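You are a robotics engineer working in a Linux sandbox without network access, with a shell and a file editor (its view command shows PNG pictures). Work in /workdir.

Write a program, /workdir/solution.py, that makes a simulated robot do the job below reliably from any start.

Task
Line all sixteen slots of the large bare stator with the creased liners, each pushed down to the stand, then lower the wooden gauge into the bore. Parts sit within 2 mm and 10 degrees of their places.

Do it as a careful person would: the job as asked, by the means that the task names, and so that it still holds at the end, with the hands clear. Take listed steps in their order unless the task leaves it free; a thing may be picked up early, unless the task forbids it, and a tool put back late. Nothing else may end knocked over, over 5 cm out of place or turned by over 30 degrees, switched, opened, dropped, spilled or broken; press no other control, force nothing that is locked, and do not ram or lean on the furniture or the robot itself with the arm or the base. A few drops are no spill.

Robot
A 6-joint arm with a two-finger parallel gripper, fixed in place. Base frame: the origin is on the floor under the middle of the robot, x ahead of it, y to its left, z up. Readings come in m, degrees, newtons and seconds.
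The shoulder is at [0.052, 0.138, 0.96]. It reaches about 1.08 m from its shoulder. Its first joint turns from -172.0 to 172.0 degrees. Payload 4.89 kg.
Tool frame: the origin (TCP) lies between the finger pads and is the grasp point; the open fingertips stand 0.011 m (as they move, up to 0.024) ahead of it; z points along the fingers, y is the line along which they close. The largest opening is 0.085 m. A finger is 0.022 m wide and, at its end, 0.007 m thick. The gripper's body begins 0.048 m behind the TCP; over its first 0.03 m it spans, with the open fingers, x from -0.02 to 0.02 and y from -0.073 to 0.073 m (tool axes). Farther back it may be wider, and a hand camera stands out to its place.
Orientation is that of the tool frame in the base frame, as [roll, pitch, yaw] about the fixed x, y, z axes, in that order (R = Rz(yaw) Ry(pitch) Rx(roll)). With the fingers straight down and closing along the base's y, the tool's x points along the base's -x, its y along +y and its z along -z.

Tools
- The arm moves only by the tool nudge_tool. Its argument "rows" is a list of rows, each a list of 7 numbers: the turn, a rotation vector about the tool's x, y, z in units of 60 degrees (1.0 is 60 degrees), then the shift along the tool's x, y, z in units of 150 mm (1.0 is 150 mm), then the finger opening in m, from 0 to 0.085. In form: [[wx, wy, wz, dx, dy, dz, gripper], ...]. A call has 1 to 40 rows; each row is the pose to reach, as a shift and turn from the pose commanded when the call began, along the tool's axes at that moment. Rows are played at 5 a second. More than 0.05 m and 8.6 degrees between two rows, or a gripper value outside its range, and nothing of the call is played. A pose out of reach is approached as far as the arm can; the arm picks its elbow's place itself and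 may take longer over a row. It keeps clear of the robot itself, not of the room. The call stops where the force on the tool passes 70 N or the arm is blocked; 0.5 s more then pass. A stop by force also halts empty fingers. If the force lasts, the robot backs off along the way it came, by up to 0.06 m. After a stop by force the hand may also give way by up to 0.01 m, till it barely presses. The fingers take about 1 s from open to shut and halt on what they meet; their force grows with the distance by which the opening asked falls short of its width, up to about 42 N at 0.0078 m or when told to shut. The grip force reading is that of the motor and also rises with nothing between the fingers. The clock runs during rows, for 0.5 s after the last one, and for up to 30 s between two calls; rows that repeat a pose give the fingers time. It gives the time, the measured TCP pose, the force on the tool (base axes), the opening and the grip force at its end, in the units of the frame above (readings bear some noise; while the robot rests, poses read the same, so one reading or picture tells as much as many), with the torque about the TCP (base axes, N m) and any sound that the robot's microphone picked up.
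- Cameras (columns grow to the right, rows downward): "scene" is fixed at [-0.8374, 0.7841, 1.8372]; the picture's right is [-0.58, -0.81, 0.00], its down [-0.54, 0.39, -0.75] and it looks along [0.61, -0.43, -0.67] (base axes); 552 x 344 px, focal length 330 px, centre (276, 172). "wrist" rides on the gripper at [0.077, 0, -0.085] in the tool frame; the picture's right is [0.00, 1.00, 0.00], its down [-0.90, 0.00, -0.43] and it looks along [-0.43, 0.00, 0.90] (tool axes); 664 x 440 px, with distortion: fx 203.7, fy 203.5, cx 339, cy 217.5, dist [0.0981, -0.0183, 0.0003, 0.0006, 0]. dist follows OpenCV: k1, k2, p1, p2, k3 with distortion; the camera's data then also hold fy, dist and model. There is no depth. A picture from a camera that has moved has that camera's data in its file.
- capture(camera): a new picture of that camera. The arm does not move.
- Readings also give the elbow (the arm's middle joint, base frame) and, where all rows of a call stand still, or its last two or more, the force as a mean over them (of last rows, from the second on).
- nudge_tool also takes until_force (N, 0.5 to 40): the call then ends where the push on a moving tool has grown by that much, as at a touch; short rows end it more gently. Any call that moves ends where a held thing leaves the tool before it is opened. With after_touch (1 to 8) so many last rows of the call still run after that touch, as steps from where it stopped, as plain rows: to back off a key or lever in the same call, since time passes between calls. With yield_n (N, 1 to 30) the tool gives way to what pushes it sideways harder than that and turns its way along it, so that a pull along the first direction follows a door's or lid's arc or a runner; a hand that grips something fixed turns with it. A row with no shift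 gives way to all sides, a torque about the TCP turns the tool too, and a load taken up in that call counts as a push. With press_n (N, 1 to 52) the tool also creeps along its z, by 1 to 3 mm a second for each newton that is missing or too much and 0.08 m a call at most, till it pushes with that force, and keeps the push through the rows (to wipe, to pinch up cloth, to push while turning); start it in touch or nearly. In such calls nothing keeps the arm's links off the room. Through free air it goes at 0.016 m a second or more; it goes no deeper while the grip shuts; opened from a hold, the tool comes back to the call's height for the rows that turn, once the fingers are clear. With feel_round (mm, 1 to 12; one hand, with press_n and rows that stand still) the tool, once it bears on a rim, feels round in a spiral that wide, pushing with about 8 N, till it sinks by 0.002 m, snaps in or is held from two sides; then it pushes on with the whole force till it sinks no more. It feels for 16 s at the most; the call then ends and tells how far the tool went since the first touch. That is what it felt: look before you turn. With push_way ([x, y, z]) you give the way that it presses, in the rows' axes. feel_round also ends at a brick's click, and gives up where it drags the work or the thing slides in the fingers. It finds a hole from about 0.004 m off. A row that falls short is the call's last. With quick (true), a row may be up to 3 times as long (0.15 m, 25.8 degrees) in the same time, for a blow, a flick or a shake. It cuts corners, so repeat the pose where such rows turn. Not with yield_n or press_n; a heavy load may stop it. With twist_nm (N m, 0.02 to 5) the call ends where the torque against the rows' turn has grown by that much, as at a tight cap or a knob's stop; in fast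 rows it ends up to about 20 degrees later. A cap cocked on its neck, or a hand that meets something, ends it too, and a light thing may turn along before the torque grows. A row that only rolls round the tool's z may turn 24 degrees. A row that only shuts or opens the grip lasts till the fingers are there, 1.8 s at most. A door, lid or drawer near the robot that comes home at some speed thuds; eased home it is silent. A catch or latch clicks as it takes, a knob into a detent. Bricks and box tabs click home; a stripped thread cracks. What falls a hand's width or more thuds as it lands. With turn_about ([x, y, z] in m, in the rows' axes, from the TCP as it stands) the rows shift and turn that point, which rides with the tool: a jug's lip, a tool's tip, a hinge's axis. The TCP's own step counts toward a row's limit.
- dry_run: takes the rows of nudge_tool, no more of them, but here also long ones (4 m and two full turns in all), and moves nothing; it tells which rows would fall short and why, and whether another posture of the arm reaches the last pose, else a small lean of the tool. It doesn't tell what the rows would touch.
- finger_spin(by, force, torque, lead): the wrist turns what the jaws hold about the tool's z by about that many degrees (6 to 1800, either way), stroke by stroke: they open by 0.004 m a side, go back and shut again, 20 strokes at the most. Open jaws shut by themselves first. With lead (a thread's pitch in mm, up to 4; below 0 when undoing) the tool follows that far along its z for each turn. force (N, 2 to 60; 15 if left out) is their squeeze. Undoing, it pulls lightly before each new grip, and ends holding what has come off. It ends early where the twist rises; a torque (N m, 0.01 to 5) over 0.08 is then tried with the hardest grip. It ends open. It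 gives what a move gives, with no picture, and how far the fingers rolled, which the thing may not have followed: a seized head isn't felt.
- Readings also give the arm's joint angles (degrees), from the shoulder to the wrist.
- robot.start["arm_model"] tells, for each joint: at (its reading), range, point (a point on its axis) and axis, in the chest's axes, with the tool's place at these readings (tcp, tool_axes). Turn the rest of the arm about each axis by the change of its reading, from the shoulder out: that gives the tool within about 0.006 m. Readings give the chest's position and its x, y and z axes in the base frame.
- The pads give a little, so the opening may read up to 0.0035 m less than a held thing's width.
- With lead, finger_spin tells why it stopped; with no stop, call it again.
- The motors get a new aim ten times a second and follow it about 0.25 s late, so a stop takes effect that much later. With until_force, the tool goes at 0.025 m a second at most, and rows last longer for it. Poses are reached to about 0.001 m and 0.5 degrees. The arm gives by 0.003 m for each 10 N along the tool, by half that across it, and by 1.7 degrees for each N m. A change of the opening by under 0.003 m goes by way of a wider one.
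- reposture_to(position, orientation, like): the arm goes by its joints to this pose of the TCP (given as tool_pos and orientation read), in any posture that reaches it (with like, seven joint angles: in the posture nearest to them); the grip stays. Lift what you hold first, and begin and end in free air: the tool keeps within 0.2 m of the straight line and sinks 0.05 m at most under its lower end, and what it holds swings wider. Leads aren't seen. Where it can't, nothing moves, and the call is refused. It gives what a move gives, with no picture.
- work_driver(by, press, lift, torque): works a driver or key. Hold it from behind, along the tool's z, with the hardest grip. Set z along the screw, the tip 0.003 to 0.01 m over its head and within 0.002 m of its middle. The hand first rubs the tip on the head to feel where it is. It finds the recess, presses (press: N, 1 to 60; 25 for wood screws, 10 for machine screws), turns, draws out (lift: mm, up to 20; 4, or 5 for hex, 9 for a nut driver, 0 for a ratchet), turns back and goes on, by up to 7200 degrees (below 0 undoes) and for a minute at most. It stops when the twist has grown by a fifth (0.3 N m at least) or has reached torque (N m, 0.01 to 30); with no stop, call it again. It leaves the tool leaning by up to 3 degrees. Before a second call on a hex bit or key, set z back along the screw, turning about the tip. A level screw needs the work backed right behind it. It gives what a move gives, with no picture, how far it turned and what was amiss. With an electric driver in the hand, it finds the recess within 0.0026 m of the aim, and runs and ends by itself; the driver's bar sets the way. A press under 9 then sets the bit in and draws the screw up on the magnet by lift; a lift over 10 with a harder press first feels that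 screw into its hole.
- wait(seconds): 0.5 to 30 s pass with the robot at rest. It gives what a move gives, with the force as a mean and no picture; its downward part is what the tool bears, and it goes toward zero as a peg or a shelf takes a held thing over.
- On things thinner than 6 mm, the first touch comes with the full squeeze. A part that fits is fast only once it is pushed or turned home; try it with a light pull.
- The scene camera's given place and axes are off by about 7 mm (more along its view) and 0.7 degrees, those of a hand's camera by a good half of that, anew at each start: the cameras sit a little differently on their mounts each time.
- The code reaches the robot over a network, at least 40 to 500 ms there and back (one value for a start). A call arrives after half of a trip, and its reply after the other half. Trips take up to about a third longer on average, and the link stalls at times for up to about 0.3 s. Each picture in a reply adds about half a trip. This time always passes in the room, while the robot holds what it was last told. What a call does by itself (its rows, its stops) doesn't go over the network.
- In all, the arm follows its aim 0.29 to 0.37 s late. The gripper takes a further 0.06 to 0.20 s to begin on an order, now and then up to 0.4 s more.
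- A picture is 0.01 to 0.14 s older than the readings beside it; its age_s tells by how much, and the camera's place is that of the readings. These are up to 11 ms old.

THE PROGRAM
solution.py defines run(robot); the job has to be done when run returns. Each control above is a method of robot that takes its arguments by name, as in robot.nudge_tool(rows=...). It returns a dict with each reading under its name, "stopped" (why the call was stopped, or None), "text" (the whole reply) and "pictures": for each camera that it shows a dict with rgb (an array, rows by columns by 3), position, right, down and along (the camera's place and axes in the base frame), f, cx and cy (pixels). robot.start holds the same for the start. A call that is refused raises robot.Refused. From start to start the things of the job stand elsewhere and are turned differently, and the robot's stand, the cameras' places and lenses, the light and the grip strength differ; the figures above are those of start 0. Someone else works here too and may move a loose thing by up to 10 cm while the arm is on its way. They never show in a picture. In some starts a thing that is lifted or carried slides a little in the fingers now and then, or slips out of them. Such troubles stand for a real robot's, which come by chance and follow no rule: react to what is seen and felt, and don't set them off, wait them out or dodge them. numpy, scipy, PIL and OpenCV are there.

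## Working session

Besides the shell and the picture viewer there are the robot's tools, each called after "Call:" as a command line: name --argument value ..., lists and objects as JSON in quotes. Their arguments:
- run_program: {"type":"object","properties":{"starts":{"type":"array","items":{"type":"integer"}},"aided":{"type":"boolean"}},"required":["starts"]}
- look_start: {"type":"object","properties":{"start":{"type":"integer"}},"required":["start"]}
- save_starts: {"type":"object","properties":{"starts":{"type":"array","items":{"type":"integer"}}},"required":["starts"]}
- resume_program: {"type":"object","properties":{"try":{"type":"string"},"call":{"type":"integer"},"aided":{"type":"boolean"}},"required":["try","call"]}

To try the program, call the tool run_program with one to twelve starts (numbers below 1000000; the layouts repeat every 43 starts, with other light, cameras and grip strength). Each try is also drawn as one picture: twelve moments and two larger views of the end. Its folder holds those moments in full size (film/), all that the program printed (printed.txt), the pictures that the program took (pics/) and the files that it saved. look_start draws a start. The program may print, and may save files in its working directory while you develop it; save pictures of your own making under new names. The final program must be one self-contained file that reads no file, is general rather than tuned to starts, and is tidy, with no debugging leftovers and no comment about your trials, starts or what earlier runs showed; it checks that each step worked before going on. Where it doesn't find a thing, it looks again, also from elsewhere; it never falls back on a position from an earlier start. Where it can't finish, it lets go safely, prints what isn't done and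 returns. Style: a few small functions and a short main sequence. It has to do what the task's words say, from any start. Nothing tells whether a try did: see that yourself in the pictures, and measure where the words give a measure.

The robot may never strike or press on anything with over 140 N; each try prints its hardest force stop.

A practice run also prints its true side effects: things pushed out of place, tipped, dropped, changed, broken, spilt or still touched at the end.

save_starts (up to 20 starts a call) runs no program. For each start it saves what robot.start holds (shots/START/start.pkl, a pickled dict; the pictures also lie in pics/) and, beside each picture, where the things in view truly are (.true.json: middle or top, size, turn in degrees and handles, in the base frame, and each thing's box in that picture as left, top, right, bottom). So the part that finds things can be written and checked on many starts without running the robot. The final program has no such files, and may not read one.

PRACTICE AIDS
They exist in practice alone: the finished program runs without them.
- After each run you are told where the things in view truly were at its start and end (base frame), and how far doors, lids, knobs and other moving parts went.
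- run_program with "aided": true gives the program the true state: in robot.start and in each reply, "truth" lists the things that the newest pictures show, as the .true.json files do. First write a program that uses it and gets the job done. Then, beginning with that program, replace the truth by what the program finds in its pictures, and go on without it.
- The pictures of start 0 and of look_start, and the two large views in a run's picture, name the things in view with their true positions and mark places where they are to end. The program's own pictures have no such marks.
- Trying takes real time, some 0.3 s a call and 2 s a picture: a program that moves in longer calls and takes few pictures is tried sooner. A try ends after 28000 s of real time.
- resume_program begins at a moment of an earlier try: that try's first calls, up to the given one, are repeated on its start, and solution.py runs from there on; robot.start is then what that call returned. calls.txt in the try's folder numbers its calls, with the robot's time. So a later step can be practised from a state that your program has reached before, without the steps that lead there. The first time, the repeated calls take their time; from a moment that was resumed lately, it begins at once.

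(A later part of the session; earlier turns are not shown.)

```bash
cd /workdir; cat dev/calib0.py dev/lfit.py dev/topview.py dev/show.py dev/exp_head.py dev/mk.py
```

```text
import sys, pickle, numpy as np, cv2
from scipy.spatial.transform import Rotation as Rot
from scipy.optimize import least_squares
from scipy.ndimage import map_coordinates
sys.path.insert(0,'/workdir/dev')
from ring import ring, proj
def cam(c, d, intr=None):
    A = np.column_stack([c['right'], c['down'], c['along']]); U,_,V=np.linalg.svd(A); A=U@V
    B = A @ Rot.from_rotvec(d[3:6]).as_matrix()
    o = dict(c, position=c['position'] + A @ d[:3], right=B[:,0], down=B[:,1], along=B[:,2])
    if intr is not None:
        o['f']=c['f']+intr[0]; o['fy']=c['fy']+intr[1]; o['cx']=c['cx']+intr[2]; o['cy']=c['cy']+intr[3]; o['dist']=c['dist']+np.r_[intr[4:6],0,0,0]
    return o
def slot(sh):
    r0,w0,r1,w1,rc,rho = sh
    a=np.radians([90,60,30,0]); h=np.r_[[[r0,w0],[r1,w1]],np.c_[rc+rho*np.cos(a),rho*np.sin(a)]]
    return np.r_[h,h[-2::-1]*[1,-1]]
def model(st, sh, extra):
    V=slot(sh); P=[];T=[]
    for a,b,fs in zip(V[:-1],V[1:],[(.5,),(.2,.4,.6,.8),(.5,),(.5,),(.5,),(.5,),(.5,),(.5,),(.2,.4,.6,.8),(.5,)]):
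        for f in fs: P.append(a+(b-a)*f); T.append((b-a)/np.linalg.norm(b-a))
    P=np.array(P)@[1,1j]; T=np.array(T)@[1,1j]
    b=extra[0]*np.exp(1j*np.radians([7,11.25,15.5])); P=np.r_[P,b]; T=np.r_[T,1j*b/abs(b)]
    e=np.exp(1j*(st[3]+np.arange(16)*np.pi/8))[:,None]; P=(P*e).ravel(); T=(T*e).ravel()
    return np.c_[P.real+st[0],P.imag+st[1],P.real*0+st[2]], np.c_[T.real,T.imag,T.real*0]
def static_mask(ims):
    g=np.array([cv2.cvtColor(i,cv2.COLOR_RGB2GRAY) for i in ims]).astype(np.float32)
    m=np.zeros(g.shape[1:],np.uint8)
    cv2.fillPoly(m,[np.array([(0,440),(0,400),(110,300),(200,280),(235,235),(290,235),(285,330),(400,330),(395,235),(455,235),(490,280),(590,300),(664,380),(664,440)])],1)
    return m
def edges(c, P, T, reach, mask):
    uv=proj(c,P); t=proj(c,P+T*1e-4)-uv; t/=np.linalg.norm(t,axis=1,keepdims=True); n=np.c_[-t[:,1],t[:,0]]
    s=np.arange(-reach-0.5,reach+.51,0.25); q=uv[:,None]+n[:,None]*s[None,:,None]
    im=c['lin']; pr=np.stack([map_coordinates(im[...,k],[q[...,1],q[...,0]],order=3,prefilter=False,mode='nearest') for k in range(3)],-1)
    g=np.linalg.norm(pr[:,4:]-pr[:,:-4],axis=-1); s=s[2:-2]
    gw=g*np.exp(-0.5*(s/(0.7*reach))**2); i=np.clip(gw.argmax(1),1,len(s)-2); k=np.arange(len(i))
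    for _ in range(4): i=np.clip(i+np.argmax(np.c_[g[k,i-1],g[k,i],g[k,i+1]],1)-1,1,len(s)-2)
    a,b,d=g[k,i-1],g[k,i],g[k,i+1]; off=s[i]+0.25*np.clip(0.5*(a-d)/np.minimum(a-2*b+d,-1e-9),-1,1)
    ui=np.round(uv).astype(int); ok=(ui[:,0]>5)&(ui[:,0]<658)&(ui[:,1]>5)&(ui[:,1]<434)
    ok&=mask[np.clip(ui[:,1],0,439),np.clip(ui[:,0],0,663)]==0
    ok&=(b>3)&(b>=a)&(b>=d)
    return ok, uv+n*off[:,None], n
def run(path, free_intr=False, free_shape=True):
    L=[l for l in pickle.load(open(path+'/log.pkl','rb')) if l['tag'] in('stator','c','find')]
    C=[dict(l['pictures']['wrist']) for l in L]
    for c in C: c['lin']=c['rgb'].astype(np.float32)
    mask=static_mask([c['rgb'] for c in C])
    # coarse: ring centre in each view
    S0=np.array(L[0]['last']['tool_pos'])
    ms=[]
    for c in C:
        best=max(ring(c,z,S0,0.15,0.002)[0] for z in (0.79,0.80,0.81)); ms.append(proj(c,np.array(best[1:4]))); ph=best[4]
    x=np.r_[np.zeros(6),S0[:2],0.8,0]
    r=least_squares(lambda x:np.r_[np.concatenate([proj(cam(c,x[:6]),x[6:9])-m for c,m in zip(C,ms)]),x[:3]/0.004,x[3:6]/0.007],x,loss='soft_l1'); x=r.x; x[9]=np.radians(ph)
    x=np.r_[x,0.048,0.001,0.051,0.005,0.061,0.007,0.045,np.zeros(6)]
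    for it,reach in enumerate([5,4,3,3,2,2,2]):
        obs=[edges(cam(c,x[:6],x[17:]),*model(x[6:10],x[10:16],x[16:17]),reach,mask) for c in C]
        def res(x):
            P,_=model(x[6:10],x[10:16],x[16:17])
            r=[((proj(cam(c,x[:6],x[17:]),P[ok])-m[ok])*n[ok]).sum(1) for c,(ok,m,n) in zip(C,obs)]
            return np.r_[np.concatenate(r),x[17:]*(1e-3 if free_intr and it>2 else 1e4),(x[11]-0.001)*1e5]
        r=least_squares(res,x,loss='cauchy',f_scale=0.3 if it>1 else 1,x_scale='jac'); x=r.x
    np.set_printoptions(precision=2,suppress=True,linewidth=200)
    print(path,'mount',x[:3]*1000,np.degrees(x[3:6]),'stator',x[6:9]*1000,np.degrees(x[9]).round(2),'\n  shape',x[10:17]*1000,'intr',x[17:21],x[21:]*100,'mad',np.median(abs(r.fun)).round(3))
    # per view residual shift
    P,_=model(x[6:10],x[10:16],x[16:17]); out=[]
    for c,(ok,m,n) in zip(C,obs):
        cc=cam(c,x[:6],x[17:]); out.append(least_squares(lambda d:((proj(cc,P[ok]+d/1000)-m[ok])*n[ok]).sum(1),np.zeros(3),loss='cauchy',f_scale=0.3).x)
    print('  per-view sd mm',np.std(out,0))
    return x,C
if __name__=='__main__':
    for s in (20,32,27):
        x,C=run('runs/008_start%d'%s); np.save('runs/008_start%d/cal.npy'%s,x); run('runs/008_start%d'%s,True)
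    x,C=run('runs/006_start26'); np.save('runs/006_start26/cal.npy',x)
import sys, pickle, numpy as np, cv2, time
from scipy.spatial.transform import Rotation as Rot
sys.path.insert(0,'/workdir/dev')
MM = 0.001
def mirrored(h): 
    h = np.array(h) * MM
    return np.r_[h, h[-2::-1] * [1, -1]]
LINER = mirrored([(-9.9, 2.0), (-8.05, 4.98), (2.95, 6.95), (6.42, 6.02), (8.97, 3.48), (9.9, 0)])
HALF = 0.025
def frame(p, R):
    T = np.eye(4); T[:3, :3] = R; T[:3, 3] = p; return T
def pose_of(r): return frame(r["tool_pos"], Rot.from_euler("xyz", r["orientation"], degrees=True).as_matrix())
def offset(d):
    d = np.asarray(d, float); T = np.zeros(d.shape[:-1] + (4, 4)); T[..., 3, 3] = 1
    T[..., :3, :3] = Rot.from_rotvec(d[..., 3:6].reshape(-1, 3)).as_matrix().reshape(d.shape[:-1] + (3, 3)); T[..., :3, 3] = d[..., :3]
    return T
class View:
    def __init__(s, c, mount):
        U, _, V = np.linalg.svd(np.column_stack([c['right'], c['down'], c['along']]))
        s.T = frame(c['position'], U @ V) @ offset(mount); s.c = c; s.rgb = c['rgb']
        f = np.sqrt(c['rgb'].astype(np.float32) + 4)
        r, g, b = cv2.split(f)
        ch = [(r + g + b) / 3, 2.0 * (r - b)]
        s.grad = cv2.merge([cv2.Sobel(k, -1, *d, scale=1 / 8) for k in ch for d in ((1, 0), (0, 1))])
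    def pix(s, Q):
        c = s.c; z = np.maximum(Q[..., 2], 1e-3); x, y = Q[..., 0] / z, Q[..., 1] / z
        k1, k2, p1, p2, _ = np.float32(c['dist']); r2 = np.minimum(x * x + y * y, 4); g = 1 + k1 * r2 + k2 * r2 * r2
        return np.stack([c['f'] * (x * g + 2 * p1 * x * y + p2 * (r2 + 2 * x * x)) + c['cx'], c['fy'] * (y * g + p1 * (r2 + 2 * y * y) + 2 * p2 * x * y) + c['cy']], -1).astype(np.float32)
def liner_edges():
    """points, tangents, the two faces beside each, which end (+1, -1, 0)"""
    P, D, F, E = [], [], [], []
    n = len(LINER)
    for i in range(n - 1):
        a, b = LINER[i], LINER[i + 1]; m = int(np.ceil(np.linalg.norm(b - a) / 0.002))
        for f in (np.arange(m) + 0.5) / m:
            for e in (1, -1):
                P.append([*(a + f * (b - a)), e * HALF]); D.append([*(b - a) / np.linalg.norm(b - a), 0]); F.append((i, i)); E.append(e)
    for i in range(n):
        for z in np.linspace(-0.022, 0.022, 12):
            P.append([*LINER[i], z]); D.append([0, 0, 1]); F.append((i, (i - 1) % n)); E.append(0)
    return np.float32(P), np.float32(D), np.array(F), np.array(E)
EP, ED, EF, EE = liner_edges()
side = np.roll(LINER, -1, 0) - LINER
NORM = np.c_[-side[:, 1], side[:, 0]] / np.linalg.norm(side, axis=1)[:, None]
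def visible(eye):
    front = ((eye[:, None, :2] - LINER) * NORM).sum(-1) > 0
    a, b = front[:, EF[:, 0]], front[:, EF[:, 1]]
    slit = (EF == len(LINER) - 1).any(1)
    return np.where(EE == 0, (a != b) | (slit & (a | b)), a | (eye[:, 2:] * EE > HALF))
def edge_terms(v, T):
    M = (np.linalg.inv(v.T) @ T).astype(np.float32); R = M[:, :3, :3].transpose(0, 2, 1)
    eye = -(R @ M[:, :3, 3:])[..., 0]
    vis = visible(eye); use = vis.any(0); vis = vis[:, use]
    Q = EP[use] @ R + M[:, None, :3, 3]
    uv = v.pix(Q); t = v.pix(Q + 0.001 * ED[use] @ R) - uv; L = np.linalg.norm(t, axis=-1) + 1e-6
    g = cv2.remap(v.grad, uv, None, cv2.INTER_CUBIC)
    across = np.hypot(g[..., 0] * t[..., 1] - g[..., 1] * t[..., 0], g[..., 2] * t[..., 1] - g[..., 3] * t[..., 0]) / L
    along = np.hypot(g[..., 0] * t[..., 0] + g[..., 1] * t[..., 1], g[..., 2] * t[..., 0] + g[..., 3] * t[..., 1]) / L
    e = np.maximum(across - 0.5 * along, 0)
    w = vis * L * np.where(EE[use] == 0, 1.5, 1.5)
    return uv, w, e / (e + 0.6)
def score(views, T):
    tot = 0
    for v in views:
        uv, w, e = edge_terms(v, T); tot = tot + (w * e).sum(1) / w.sum(1)
    return tot / len(views)
def fit(views, T0, sig, prior=0.01, n=400, rounds=12, seed=0):
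    rng = np.random.default_rng(seed); sig = np.array(sig, float); free = sig > 0
    m = np.zeros(6); C = np.diag(sig ** 2)
    for k in range(rounds):
        d = rng.multivariate_normal(m, C, n * (3 if k == 0 else 1), method='eigh'); d[0] = m
        s = score(views, T0 @ offset(d)) - prior * ((d[:, free] / sig[free]) ** 2).sum(1)
        top = d[np.argsort(-s)[:n // 10]]
        C = 0.3 * C + 0.7 * np.cov((top - m).T, bias=True) + 0.0 * np.outer(top.mean(0) - m, top.mean(0) - m); m = top.mean(0)
    T = T0 @ offset(m)
    return T, float(score(views, T[None])[0]), m
def draw(v, T, k=6, half=40):
    uv, w, e = edge_terms(v, T[None]); uv = uv[0][w[0] > 0]; e = e[0][w[0] > 0]
    c = np.round((uv.max(0) + uv.min(0)) / 2).astype(int); o = c - half
    im = cv2.warpAffine(v.rgb[..., ::-1], np.float32([[k, 0, -o[0] * k], [0, k, -o[1] * k]]), (2 * half * k,) * 2, flags=cv2.INTER_CUBIC)
    im = (255 * (im / 255.) ** 0.75).astype(np.uint8)
    for q, ee in zip(uv, e): cv2.circle(im, tuple(int(x) for x in np.round((q - o) * k)), 1, (0, 255, 0) if ee > 0.3 else (0, 0, 255), -1)
    return im
def upright(x, y, z, yaw): return frame([x, y, z], Rot.from_euler('z', yaw, degrees=True).as_matrix())
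def desc(T): return np.round(T[:3, 3] * 1000, 1), np.round(Rot.from_matrix(T[:3, :3]).as_euler('xyz', degrees=True), 1)
if __name__ == '__main__':
    np.set_printoptions(suppress=True)
    L = pickle.load(open('runs/009_start32/log.pkl', 'rb')); mount = np.load('runs/008_start32/cal.npy')[:6]
    V = [View(l['pictures']['wrist'], mount) for l in L]; ims = []; D = np.pi / 180
    for j, (x, y, yaw) in enumerate([(0.588, -0.119, -77), (0.647, -0.147, 93), (0.478, -0.257, -108), (0.426, -0.31, 166)]):
        T0 = upright(x, y, 0.765, yaw); i = 10 * j; t = time.time()
        for vs in ([0], [1], [2], [3], [0, 1, 2, 3]):
            T, s, _ = fit([V[i + k] for k in vs], T0, [.002, .002, 0.000, 0, 0, 10 * D], 0.002)
            T2, s2, _ = fit([V[i + k] for k in vs], T0 @ upright(0, 0, 0, 180), [.002, .002, 0, 0, 0, 10 * D], 0.002)
            print(j, vs, *desc(T), round(s, 3), 'flipped', round(s2, 3))
        print('  free z', *desc(fit([V[i + k] for k in vs], T0, [.002, .002, 0.002, D, D, 10 * D], 0.002)[0]), time.time() - t)
        ims += [draw(V[i], T, 5), draw(V[i + 2], T, 5)]
        H = np.linalg.inv(pose_of(L[i + 3]['last'])) @ T; print('  before', *desc(H))
        for k in (4, 6, 7, 8):
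            P = pose_of(L[i + k]['last'])
            Th, s, m = fit([V[i + k]], P @ H, [.0015, .0015, .0005, 2 * D, 2 * D, 4 * D], 0.003)
            print('  hand', k, *desc(np.linalg.inv(P) @ Th), round(s, 3), 'foot', (np.linalg.inv(P) @ Th @ [0, 0, -HALF, 1])[:3].round(4) * 1000)
            if k in (6, 7): ims.append(draw(V[i + k], Th, 5))
    cv2.imwrite('/tmp/a.png', np.vstack([np.hstack(ims[i:i + 4]) for i in range(0, 16, 4)]))
import sys, pickle, json, numpy as np, cv2
def proj(c, P):
    d = np.asarray(P) - c['position']
    z = d @ c['along']; x = d @ c['right'] / z; y = d @ c['down'] / z
    if 'dist' in c:
        k1, k2, p1, p2, k3 = c['dist']; r2 = x*x+y*y; g = 1+k1*r2+k2*r2*r2
        x, y = x*g+2*p1*x*y+p2*(r2+2*x*x), y*g+p1*(r2+2*y*y)+2*p2*x*y
    return np.stack([c['f']*x+c['cx'], c.get('fy', c['f'])*y+c['cy']], -1)
def ortho(c, x0, y0, n, res, z):
    X, Y = np.meshgrid(x0+np.arange(n)*res, y0+(n-1-np.arange(n))*res)
    uv = proj(c, np.stack([X, Y, X*0+z], -1)).astype(np.float32)
    return cv2.remap(c['rgb'], uv[..., 0], uv[..., 1], cv2.INTER_CUBIC)
if __name__ == '__main__':
    out = []
    for s in map(int, sys.argv[1:]):
        st = pickle.load(open('/workdir/shots/%d/start.pkl' % s, 'rb'))
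        im = ortho(st['pictures']['scene'], -0.1, -0.9+0.0 if s in (32,) else 0.0, 550, 0.002, 0.78)
        out.append(im[..., ::-1])
    while len(out) % 3: out.append(out[0]*0)
    cv2.imwrite('/tmp/a.png', np.vstack([np.hstack(out[i:i+3]) for i in range(0, len(out), 3)]))
import sys, pickle, numpy as np, cv2
# show.py run idx[,idx..] scale [x0 y0 x1 y1] [gamma]
L = pickle.load(open(sys.argv[1] + '/log.pkl', 'rb'))
idx = [int(i) for i in sys.argv[2].split(',')]; k = float(sys.argv[3])
box = [int(v) for v in sys.argv[4:8]] if len(sys.argv) > 7 else [0, 0, 664, 440]
g = float(sys.argv[8]) if len(sys.argv) > 8 else 1
ims = [cv2.resize((255*(L[i]['pictures']['wrist']['rgb'][box[1]:box[3], box[0]:box[2], ::-1]/255.)**g).astype(np.uint8), None, fx=k, fy=k, interpolation=cv2.INTER_CUBIC) for i in idx]
n = max(1, int(1700 // ims[0].shape[1])); n = min(n, len(ims))
while len(ims) % n: ims.append(ims[0]*0)
import os
cv2.imwrite(os.environ.get('O','/tmp/a.png'), np.vstack([np.hstack(ims[i:i+n]) for i in range(0, len(ims), n)]))

CAL = np.array(%s)
D = np.pi / 180
Z = np.array([0, 0, 1.0])
def tcp(a): return frame(*pose_of_(a.last))
def goT(a, T, **kw): return a.go(T[:3, 3], T[:3, :3], **kw)
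def slot(k): 
    th = CAL[9] + k * np.pi / 8
    return upright(CAL[6] + 0.0565 * np.cos(th), CAL[7] + 0.0565 * np.sin(th), CAL[8], th / D)
def look(a, tag): return View(a.snap(tag)["pictures"]["wrist"], CAL[:6])
def truth(a, p):
    t = min(a.log[-1]["truth"], key=lambda t: np.linalg.norm(np.array(t["centre"]) - p)); return t["centre"], t["yaw"], t["tilt"]
def pick(a, x, y, yaw, turn, g=0.0, z=0.765):
    p = np.array([x, y, z]); R = down(yaw + turn)
    a.go([a.p[0], a.p[1], 0.92])
    a.go([x, y, 0.92], g=0.03)
    a.go(R=R)
    a.go(p + 0.08 * Z - 0.077 * R[:, 0]); v = look(a, "top")
    T, s, _ = fit([v], upright(x, y, z, yaw), [.002, .002, 0, 0, 0, 5 * D], 0.002)
    p = T[:3, 3]
    a.go(p + 0.08 * Z); a.go(p + 0.032 * Z, hold=2)
    H = np.linalg.inv(tcp(a)) @ T
    a.go(g=g, hold=6); a.go([a.p[0], a.p[1], 0.90])
    return H
def measure(a, H):
    P = tcp(a); T, s, m = fit([look(a, "hand")], P @ H, [.0008, .0008, .0002, 1 * D, 1 * D, 1.5 * D], 0.01)
    print("hand", (m[:3] * 1000).round(1), (m[3:] / D).round(1), round(s, 2))
    return np.linalg.inv(P) @ T
def where(a, H, S):
    F = np.linalg.inv(S) @ tcp(a) @ H @ upright(0, 0, -HALF, 0)
    return "%%s %%s f=%%s" %% (*desc(F), (S[:3, :3].T @ a.last["contact_force"]).round(1))
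def at(S, H, x=0, y=0, z=0, yaw=0, tilt=0):
    return S @ offset([x * MM, y * MM, z * MM, 0, 0, yaw * D]) @ offset([0, 0, 0, 0, tilt * D, 0]) @ upright(0, 0, HALF, 0) @ np.linalg.inv(H)
import sys, numpy as np
base=open('dev/base.py').read().replace('pose_of','pose_of_').replace('print("stopped", r["stopped"]); ','')
lf=open('dev/lfit.py').read().split("if __name__")[0].replace("sys.path.insert(0,'/workdir/dev')","")
head=open('dev/exp_head.py').read()%list(map(float,np.load('runs/008_start%s/cal.npy'%sys.argv[1])[:10]))
open('solution.py','w').write(base+lf+head+open(sys.argv[2]).read())
```

View /workdir/start0/pics/000_scene.png

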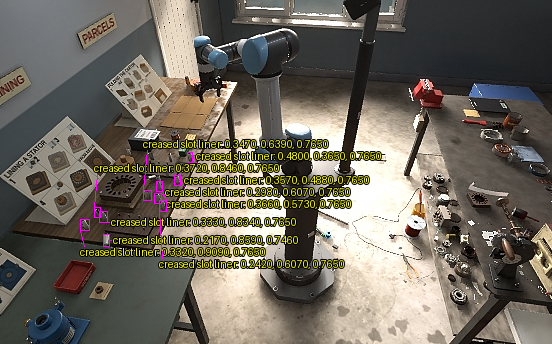

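View /workdir/start0/pics/000_wrist.png

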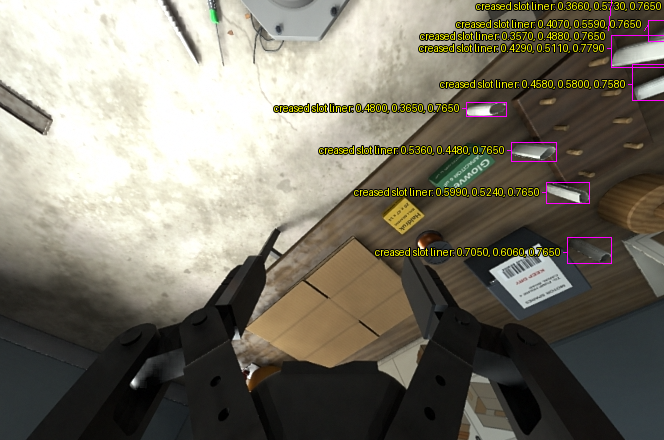

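```bash
cd /workdir; python3 -c "
import pickle,numpy as np
for r in ['006_start26','008_start20','008_start27','008_start32']:
    L=pickle.load(open('runs/'+r+'/log.pkl','rb'))
    print(r,[(i,l['tag']) for i,l in enumerate(L)])
"; O=/tmp/a.png python3 dev/show.py runs/006_start26 0,1,2,3,4,5 1.2; cat runs/008_start27/calls.txt | head -20; cat shots/0/pics/000_scene.true.json | head -c 1500
```

```text
006_start26 [(0, 'over'), (1, 'board'), (2, 'board'), (3, 'stator'), (4, 'stator'), (5, 'stator'), (6, 'stator'), (7, 'liners'), (8, 'liners'), (9, 'liners'), (10, 'liners'), (11, 'liners'), (12, 'gauge')]
008_start20 [(0, 'find'), (1, 'stator'), (2, 'stator'), (3, 'stator'), (4, 'stator'), (5, 'stator'), (6, 'stator'), (7, 'stator'), (8, 'stator'), (9, 'stator'), (10, 'stator'), (11, 'stator'), (12, 'stator'), (13, 'stator'), (14, 'stator'), (15, 'c'), (16, 'g'), (17, 'g'), (18, 'g'), (19, 'g'), (20, 'g')]
008_start27 [(0, 'find'), (1, 'stator'), (2, 'stator'), (3, 'stator'), (4, 'stator'), (5, 'stator'), (6, 'stator'), (7, 'stator'), (8, 'stator'), (9, 'stator'), (10, 'stator'), (11, 'stator'), (12, 'stator'), (13, 'stator'), (14, 'stator'), (15, 'c'), (16, 'g'), (17, 'g'), (18, 'g'), (19, 'g'), (20, 'g')]
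008_start32 [(0, 'find'), (1, 'stator'), (2, 'stator'), (3, 'stator'), (4, 'stator'), (5, 'stator'), (6, 'stator'), (7, 'stator'), (8, 'stator'), (9, 'stator'), (10, 'stator'), (11, 'stator'), (12, 'stator'), (13, 'stator'), (14, 'stator'), (15, 'c'), (16, 'g'), (17, 'g'), (18, 'g'), (19, 'g'), (20, 'g')]
1 2.8 s nudge_tool
2 4.7 s nudge_tool
3 4.8 s capture
4 6.1 s nudge_tool
5 6.2 s capture
6 7.8 s nudge_tool
7 7.8 s capture
8 9.6 s nudge_tool
9 9.6 s capture
10 11.8 s nudge_tool
11 11.8 s capture
12 15.0 s nudge_tool
13 15.1 s capture
14 18.2 s nudge_tool
15 18.3 s capture
16 20.2 s nudge_tool
17 20.3 s capture
18 21.6 s nudge_tool
19 21.7 s capture
20 24.9 s nudge_tool
{"time_s": 0.0, "things": [{"name": "creased slot liner", "centre": [0.333, 0.834, 0.765], "size": [0.02, 0.014, 0.05], "yaw": 120.0, "tilt": 0, "foot_top_z": [0.74, 0.79], "box": [99, 211, 107, 222]}, {"name": "creased slot liner", "centre": [0.332, 0.909, 0.765], "size": [0.02, 0.014, 0.05], "yaw": -56.0, "tilt": 0, "foot_top_z": [0.74, 0.79], "box": [80, 219, 89, 230]}, {"name": "creased slot liner", "centre": [0.372, 0.846, 0.765], "size": [0.02, 0.014, 0.05], "yaw": 13.0, "tilt": 0, "foot_top_z": [0.74, 0.79], "box": [94, 207, 100, 217]}, {"name": "creased slot liner", "centre": [0.217, 0.859, 0.746], "size": [0.02, 0.014, 0.05], "yaw": -110.0, "tilt": 90, "foot_top_z": [0.738, 0.755], "box": [103, 234, 109, 246]}, {"name": "creased slot liner", "centre": [0.347, 0.639, 0.765], "size": [0.02, 0.014, 0.05], "yaw": 50.0, "tilt": 0, "foot_top_z": [0.74, 0.79], "box": [143, 190, 151, 200]}, {"name": "creased slot liner", "centre": [0.298, 0.607, 0.765], "size": [0.02, 0.014, 0.05], "yaw": -117.0, "tilt": 0, "foot_top_z": [0.74, 0.79], "box": [154, 193, 161, 203]}, {"name": "creased slot liner", "centre":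 [0.366, 0.573, 0.765], "size": [0.02, 0.014, 0.05], "yaw": 129.0, "tilt": 0, "foot_top_z": [0.74, 0.79], "box": [156, 181, 162, 191]}, {"name": "creased slot liner", "centre": [0.407, 0.559, 0.765], "size": [0.02, 0.014, 0.05], "yaw": -43.0, "tilt": 0, "foot_top_z": [0.74, 0.79]}, {"name": "creased slot liner", "centre": [0.242, 0.607, 0.765], "size": [0.02, 0.014, 0.05], "y
```

View /tmp/a.png

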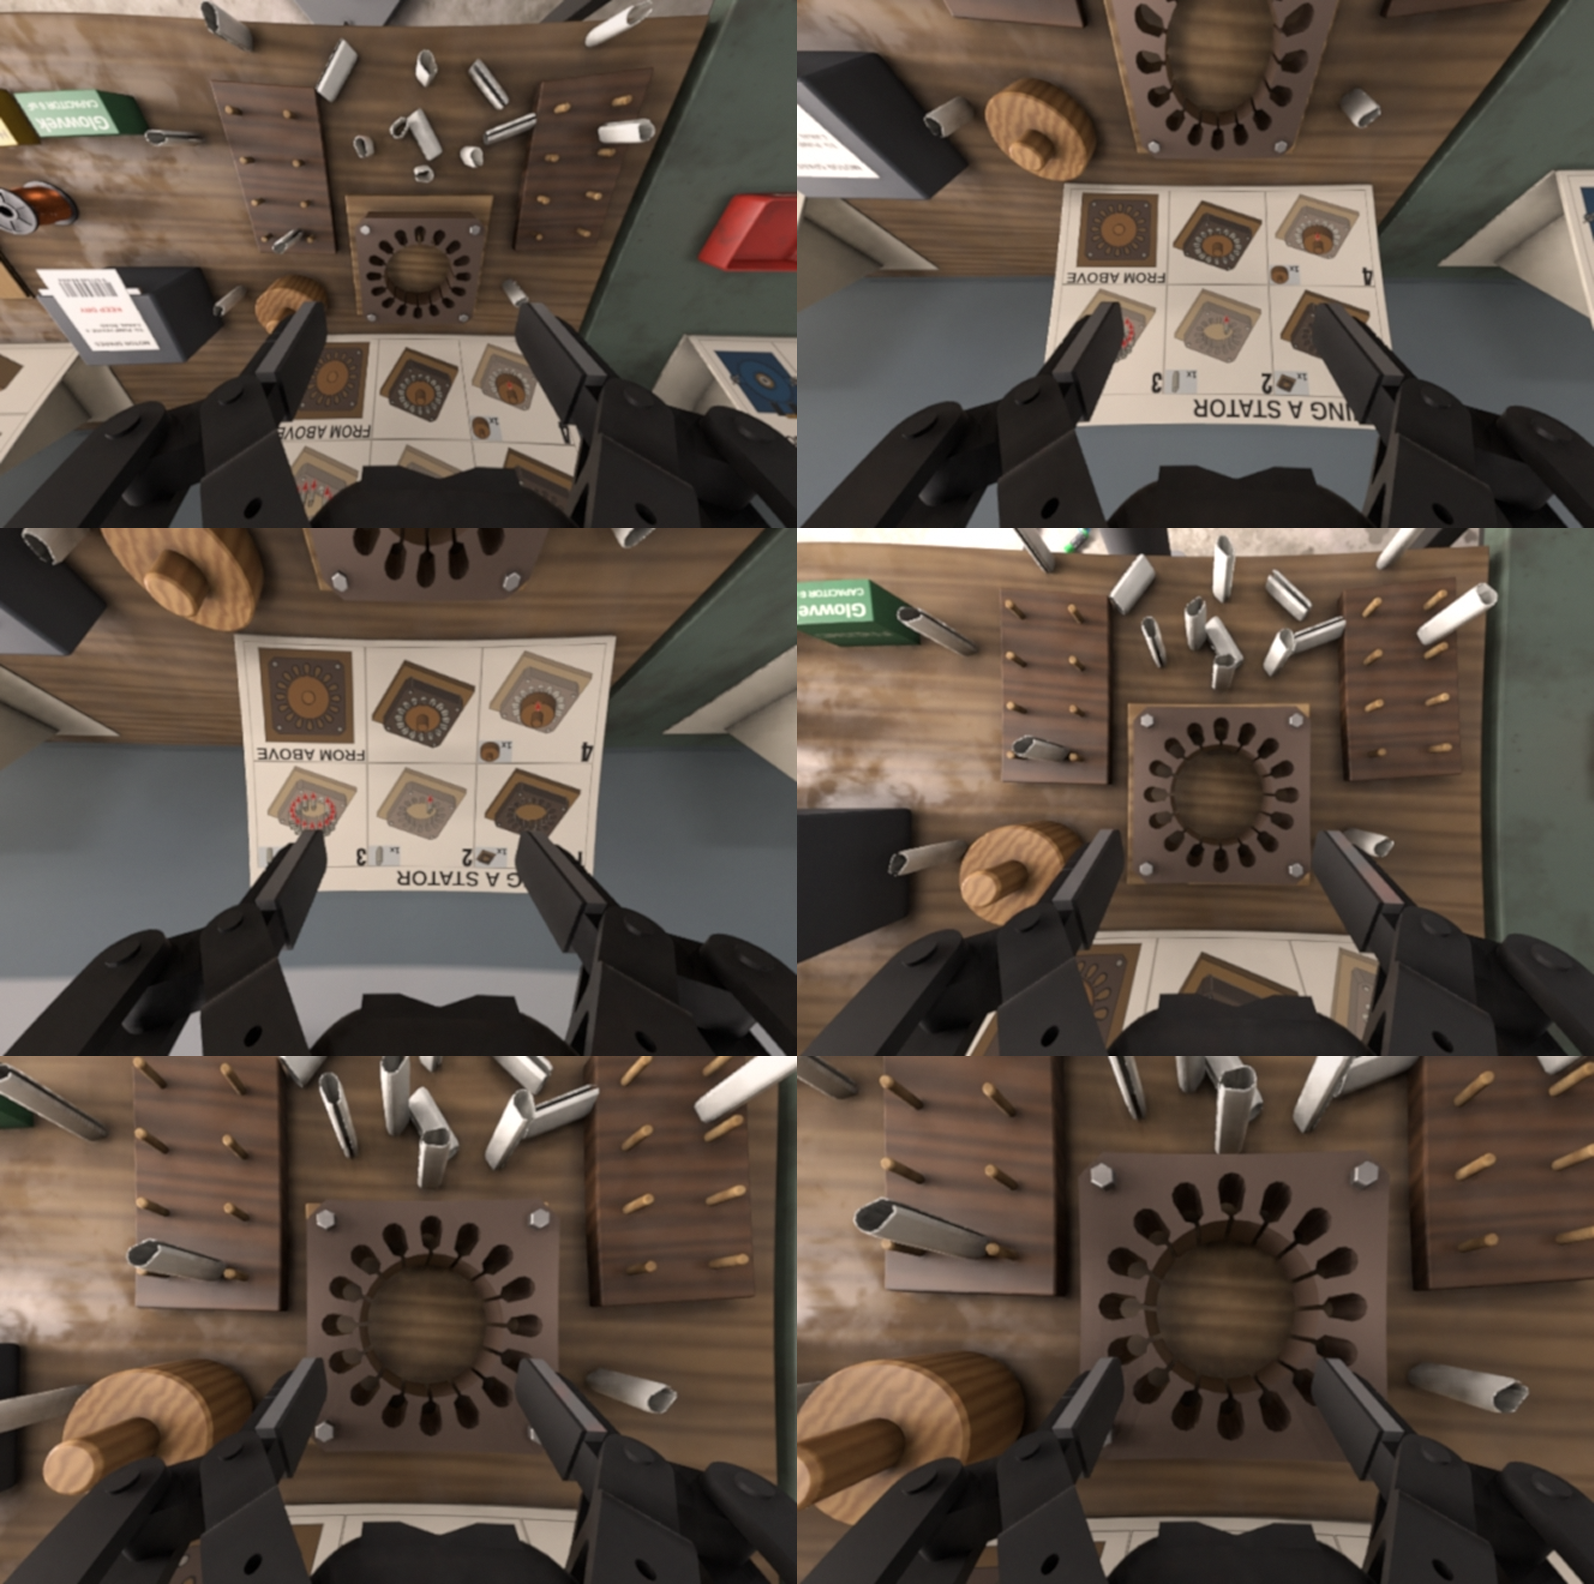

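```bash
cd /workdir; python3 - <<'E'
import pickle,numpy as np
for s in range(0,45,4):
    st=pickle.load(open('shots/%d/start.pkl'%s,'rb'))
    w=st['pictures']['wrist']
    print(s,st['chest position'],st['tool_pos'],st['orientation'],w['rgb'].shape,w['f'],w['fy'],w['cx'],w['cy'],w['dist'],st['pictures']['scene']['rgb'].shape)
print(st.keys()); print(st['arm_model'])
import cv2
ims=[pickle.load(open('shots/%d/start.pkl'%s,'rb'))['pictures']['wrist'] for s in range(45)]
x,y=np.meshgrid(np.arange(-2,2,0.005),np.arange(-1.3,1.3,0.005))
acc=[]
for c in ims:
    k1,k2,p1,p2,_=c['dist']; r2=np.minimum(x*x+y*y,4); g=1+k1*r2+k2*r2*r2
    acc.append(cv2.remap(cv2.cvtColor(c['rgb'],cv2.COLOR_RGB2GRAY),np.float32(c['f']*x*g+c['cx']),np.float32(c['fy']*y*g+c['cy']),1))
m=np.percentile(acc,80,axis=0).astype(np.uint8)
m=cv2.cvtColor(m,cv2.COLOR_GRAY2BGR)
for k in range(0,800,40): cv2.line(m,(k,0),(k,520),(0,90,0) if k!=400 else (0,0,255))
for k in range(20,520,40): cv2.line(m,(0,k),(800,k),(0,90,0) if k!=260 else (0,0,255))
cv2.imwrite('/tmp/a.png',m)
for s in (20,27,32): print(np.load('runs/008_start%d/cal.npy'%s)[:17].round(4))
E
```

```text
0 [0.0001, 0.0, 0.9601] [0.57, 0.1646, 1.0022] [-180.0, 0.0, -180.0] (440, 664, 3) 203.7 203.5 339.0 217.5 [ 0.0981 -0.0183  0.0003  0.0006  0.    ] (344, 552, 3)
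4 [0.0001, -0.0001, 0.96] [0.4008, 0.4154, 1.0007] [180.0, 0.0, 180.0] (440, 664, 3) 203.7 203.5 339.0 217.5 [ 0.0981 -0.0183  0.0003  0.0006  0.    ] (344, 552, 3)
8 [0.0001, -0.0, 0.96] [-0.1002, 0.4428, 1.0301] [-180.0, 0.0, 180.0] (440, 664, 3) 203.7 203.5 339.0 217.5 [ 0.0981 -0.0183  0.0003  0.0006  0.    ] (344, 552, 3)
12 [-0.0, -0.0001, 0.96] [0.1291, 0.5347, 1.0709] [-180.0, 0.0, 180.0] (440, 664, 3) 203.7 203.5 339.0 217.5 [ 0.0981 -0.0183  0.0003  0.0006  0.    ] (344, 552, 3)
16 [-0.0001, -0.0, 0.9602] [-0.1101, 0.5496, 1.0853] [-180.0, 0.0, 180.0] (440, 664, 3) 203.7 203.5 339.0 217.5 [ 0.0981 -0.0183  0.0003  0.0006  0.    ] (344, 552, 3)
20 [-0.0001, 0.0001, 0.96] [0.4346, 0.4677, 1.0667] [-180.0, 0.0, -180.0] (440, 664, 3) 203.7 203.5 339.0 217.5 [ 0.0981 -0.0183  0.0003  0.0006  0.    ] (344, 552, 3)
24 [-0.0002, 0.0, 0.9598] [0.405, -0.4672, 1.0045] [180.0, 0.0, -179.9] (440, 664, 3) 203.7 203.5 339.0 217.5 [ 0.0981 -0.0183  0.0003  0.0006  0.    ] (344, 552, 3)
28 [0.0001, -0.0001, 0.9601] [0.527, 0.1907, 1.0636] [180.0, 0.0, 180.0] (440, 664, 3) 203.7 203.5 339.0 217.5 [ 0.0981 -0.0183  0.0003  0.0006  0.    ] (344, 552, 3)
32 [-0.0003, -0.0001, 0.96] [0.3375, -0.3816, 1.0265] [-180.0, 0.0, -180.0] (440, 664, 3) 203.7 203.5 339.0 217.5 [ 0.0981 -0.0183  0.0003  0.0006  0.    ] (344, 552, 3)
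36 [-0.0001, 0.0, 0.9601] [-0.0766, 0.5457, 1.0789] [179.9, 0.0, 180.0] (440, 664, 3) 203.7 203.5 339.0 217.5 [ 0.0981 -0.0183  0.0003  0.0006  0.    ] (344, 552, 3)
40 [-0.0001, 0.0001, 0.96] [0.1947, 0.4668, 1.06] [180.0, 0.0, 180.0] (440, 664, 3) 203.7 203.5 339.0 217.5 [ 0.0981 -0.0183  0.0003  0.0006  0.    ] (344, 552, 3)
44 [0.0001, -0.0, 0.9601] [-0.0205, 0.5444, 1.0032] [180.0, 0.0, 180.0] (440, 664, 3) 203.7 203.5 339.0 217.5 [ 0.0981 -0.0183  0.0003  0.0006  0.    ] (344, 552, 3)
dict_keys(['stopped', 'text', 'clock', 'tool_pos', 'orientation', 'contact_force', 'wrist_torque', 'gripper_width', 'gripper_force', 'joint angles', 'elbow', 'chest position', 'chest axes', 'pictures', 'arm_model'])
{'at': [84.32, 8.88, 0.0, 101.23, 110.11, 90.0, 84.32], 'range': [[-170.0, 170.0], [-95.0, 112.0], [0.0, 0.0], [2.0, 164.0], [-66.0, 273.0], [-170.0, 170.0], [-175.0, 175.0]], 'point': [[0.06, 0.0, 0.0], [-0.0773, 0.0137, 0.0], [-0.0773, 0.0137, 0.0], [0.0595, 0.066, 0.4199], [0.096, 0.4323, 0.2852], [-0.0304, 0.4449, 0.2852], [-0.0205, 0.5444, 0.1852]], 'axis': [[0.0, 0.0, 1.0], [-0.9951, 0.099, 0.0], [0.0, 0.0, 0.0], [-0.9951, 0.099, 0.0], [0.9951, -0.099, 0.0], [-0.099, -0.9951, 0.0], [0.0, 0.0, -1.0]], 'slides': [False, False, False, False, False, False, False], 'tcp': [-0.0205, 0.5444, 0.0431], 'tool_axes': [[-1.0, 0.0, 0.0], [0.0, 1.0, 0.0], [0.0, 0.0, -1.0]]}
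[ 5.800e-03 -2.100e-03  7.200e-03  3.000e-03  2.900e-03  4.900e-03
  4.053e-01  6.809e-01  8.013e-01 -5.000e-04  1.402e-01  1.000e-03
 -1.470e-02  3.010e-02  5.950e-02  7.100e-03  4.390e-02]
[ 2.200e-03  1.400e-03  2.500e-03  1.000e-04 -1.600e-03 -3.200e-03
  2.994e-01  6.456e-01  8.014e-01  8.000e-04  3.420e-02  1.000e-03
  6.980e-02  1.100e-03  5.940e-02  7.100e-03  4.380e-02]
[-4.000e-04 -4.000e-04 -2.000e-03  8.900e-03 -7.000e-04 -3.600e-03
  5.750e-01 -4.406e-01  8.011e-01 -5.000e-04  1.404e-01  1.000e-03
 -9.000e-03  1.100e-03  5.980e-02  6.800e-03  4.380e-02]
```

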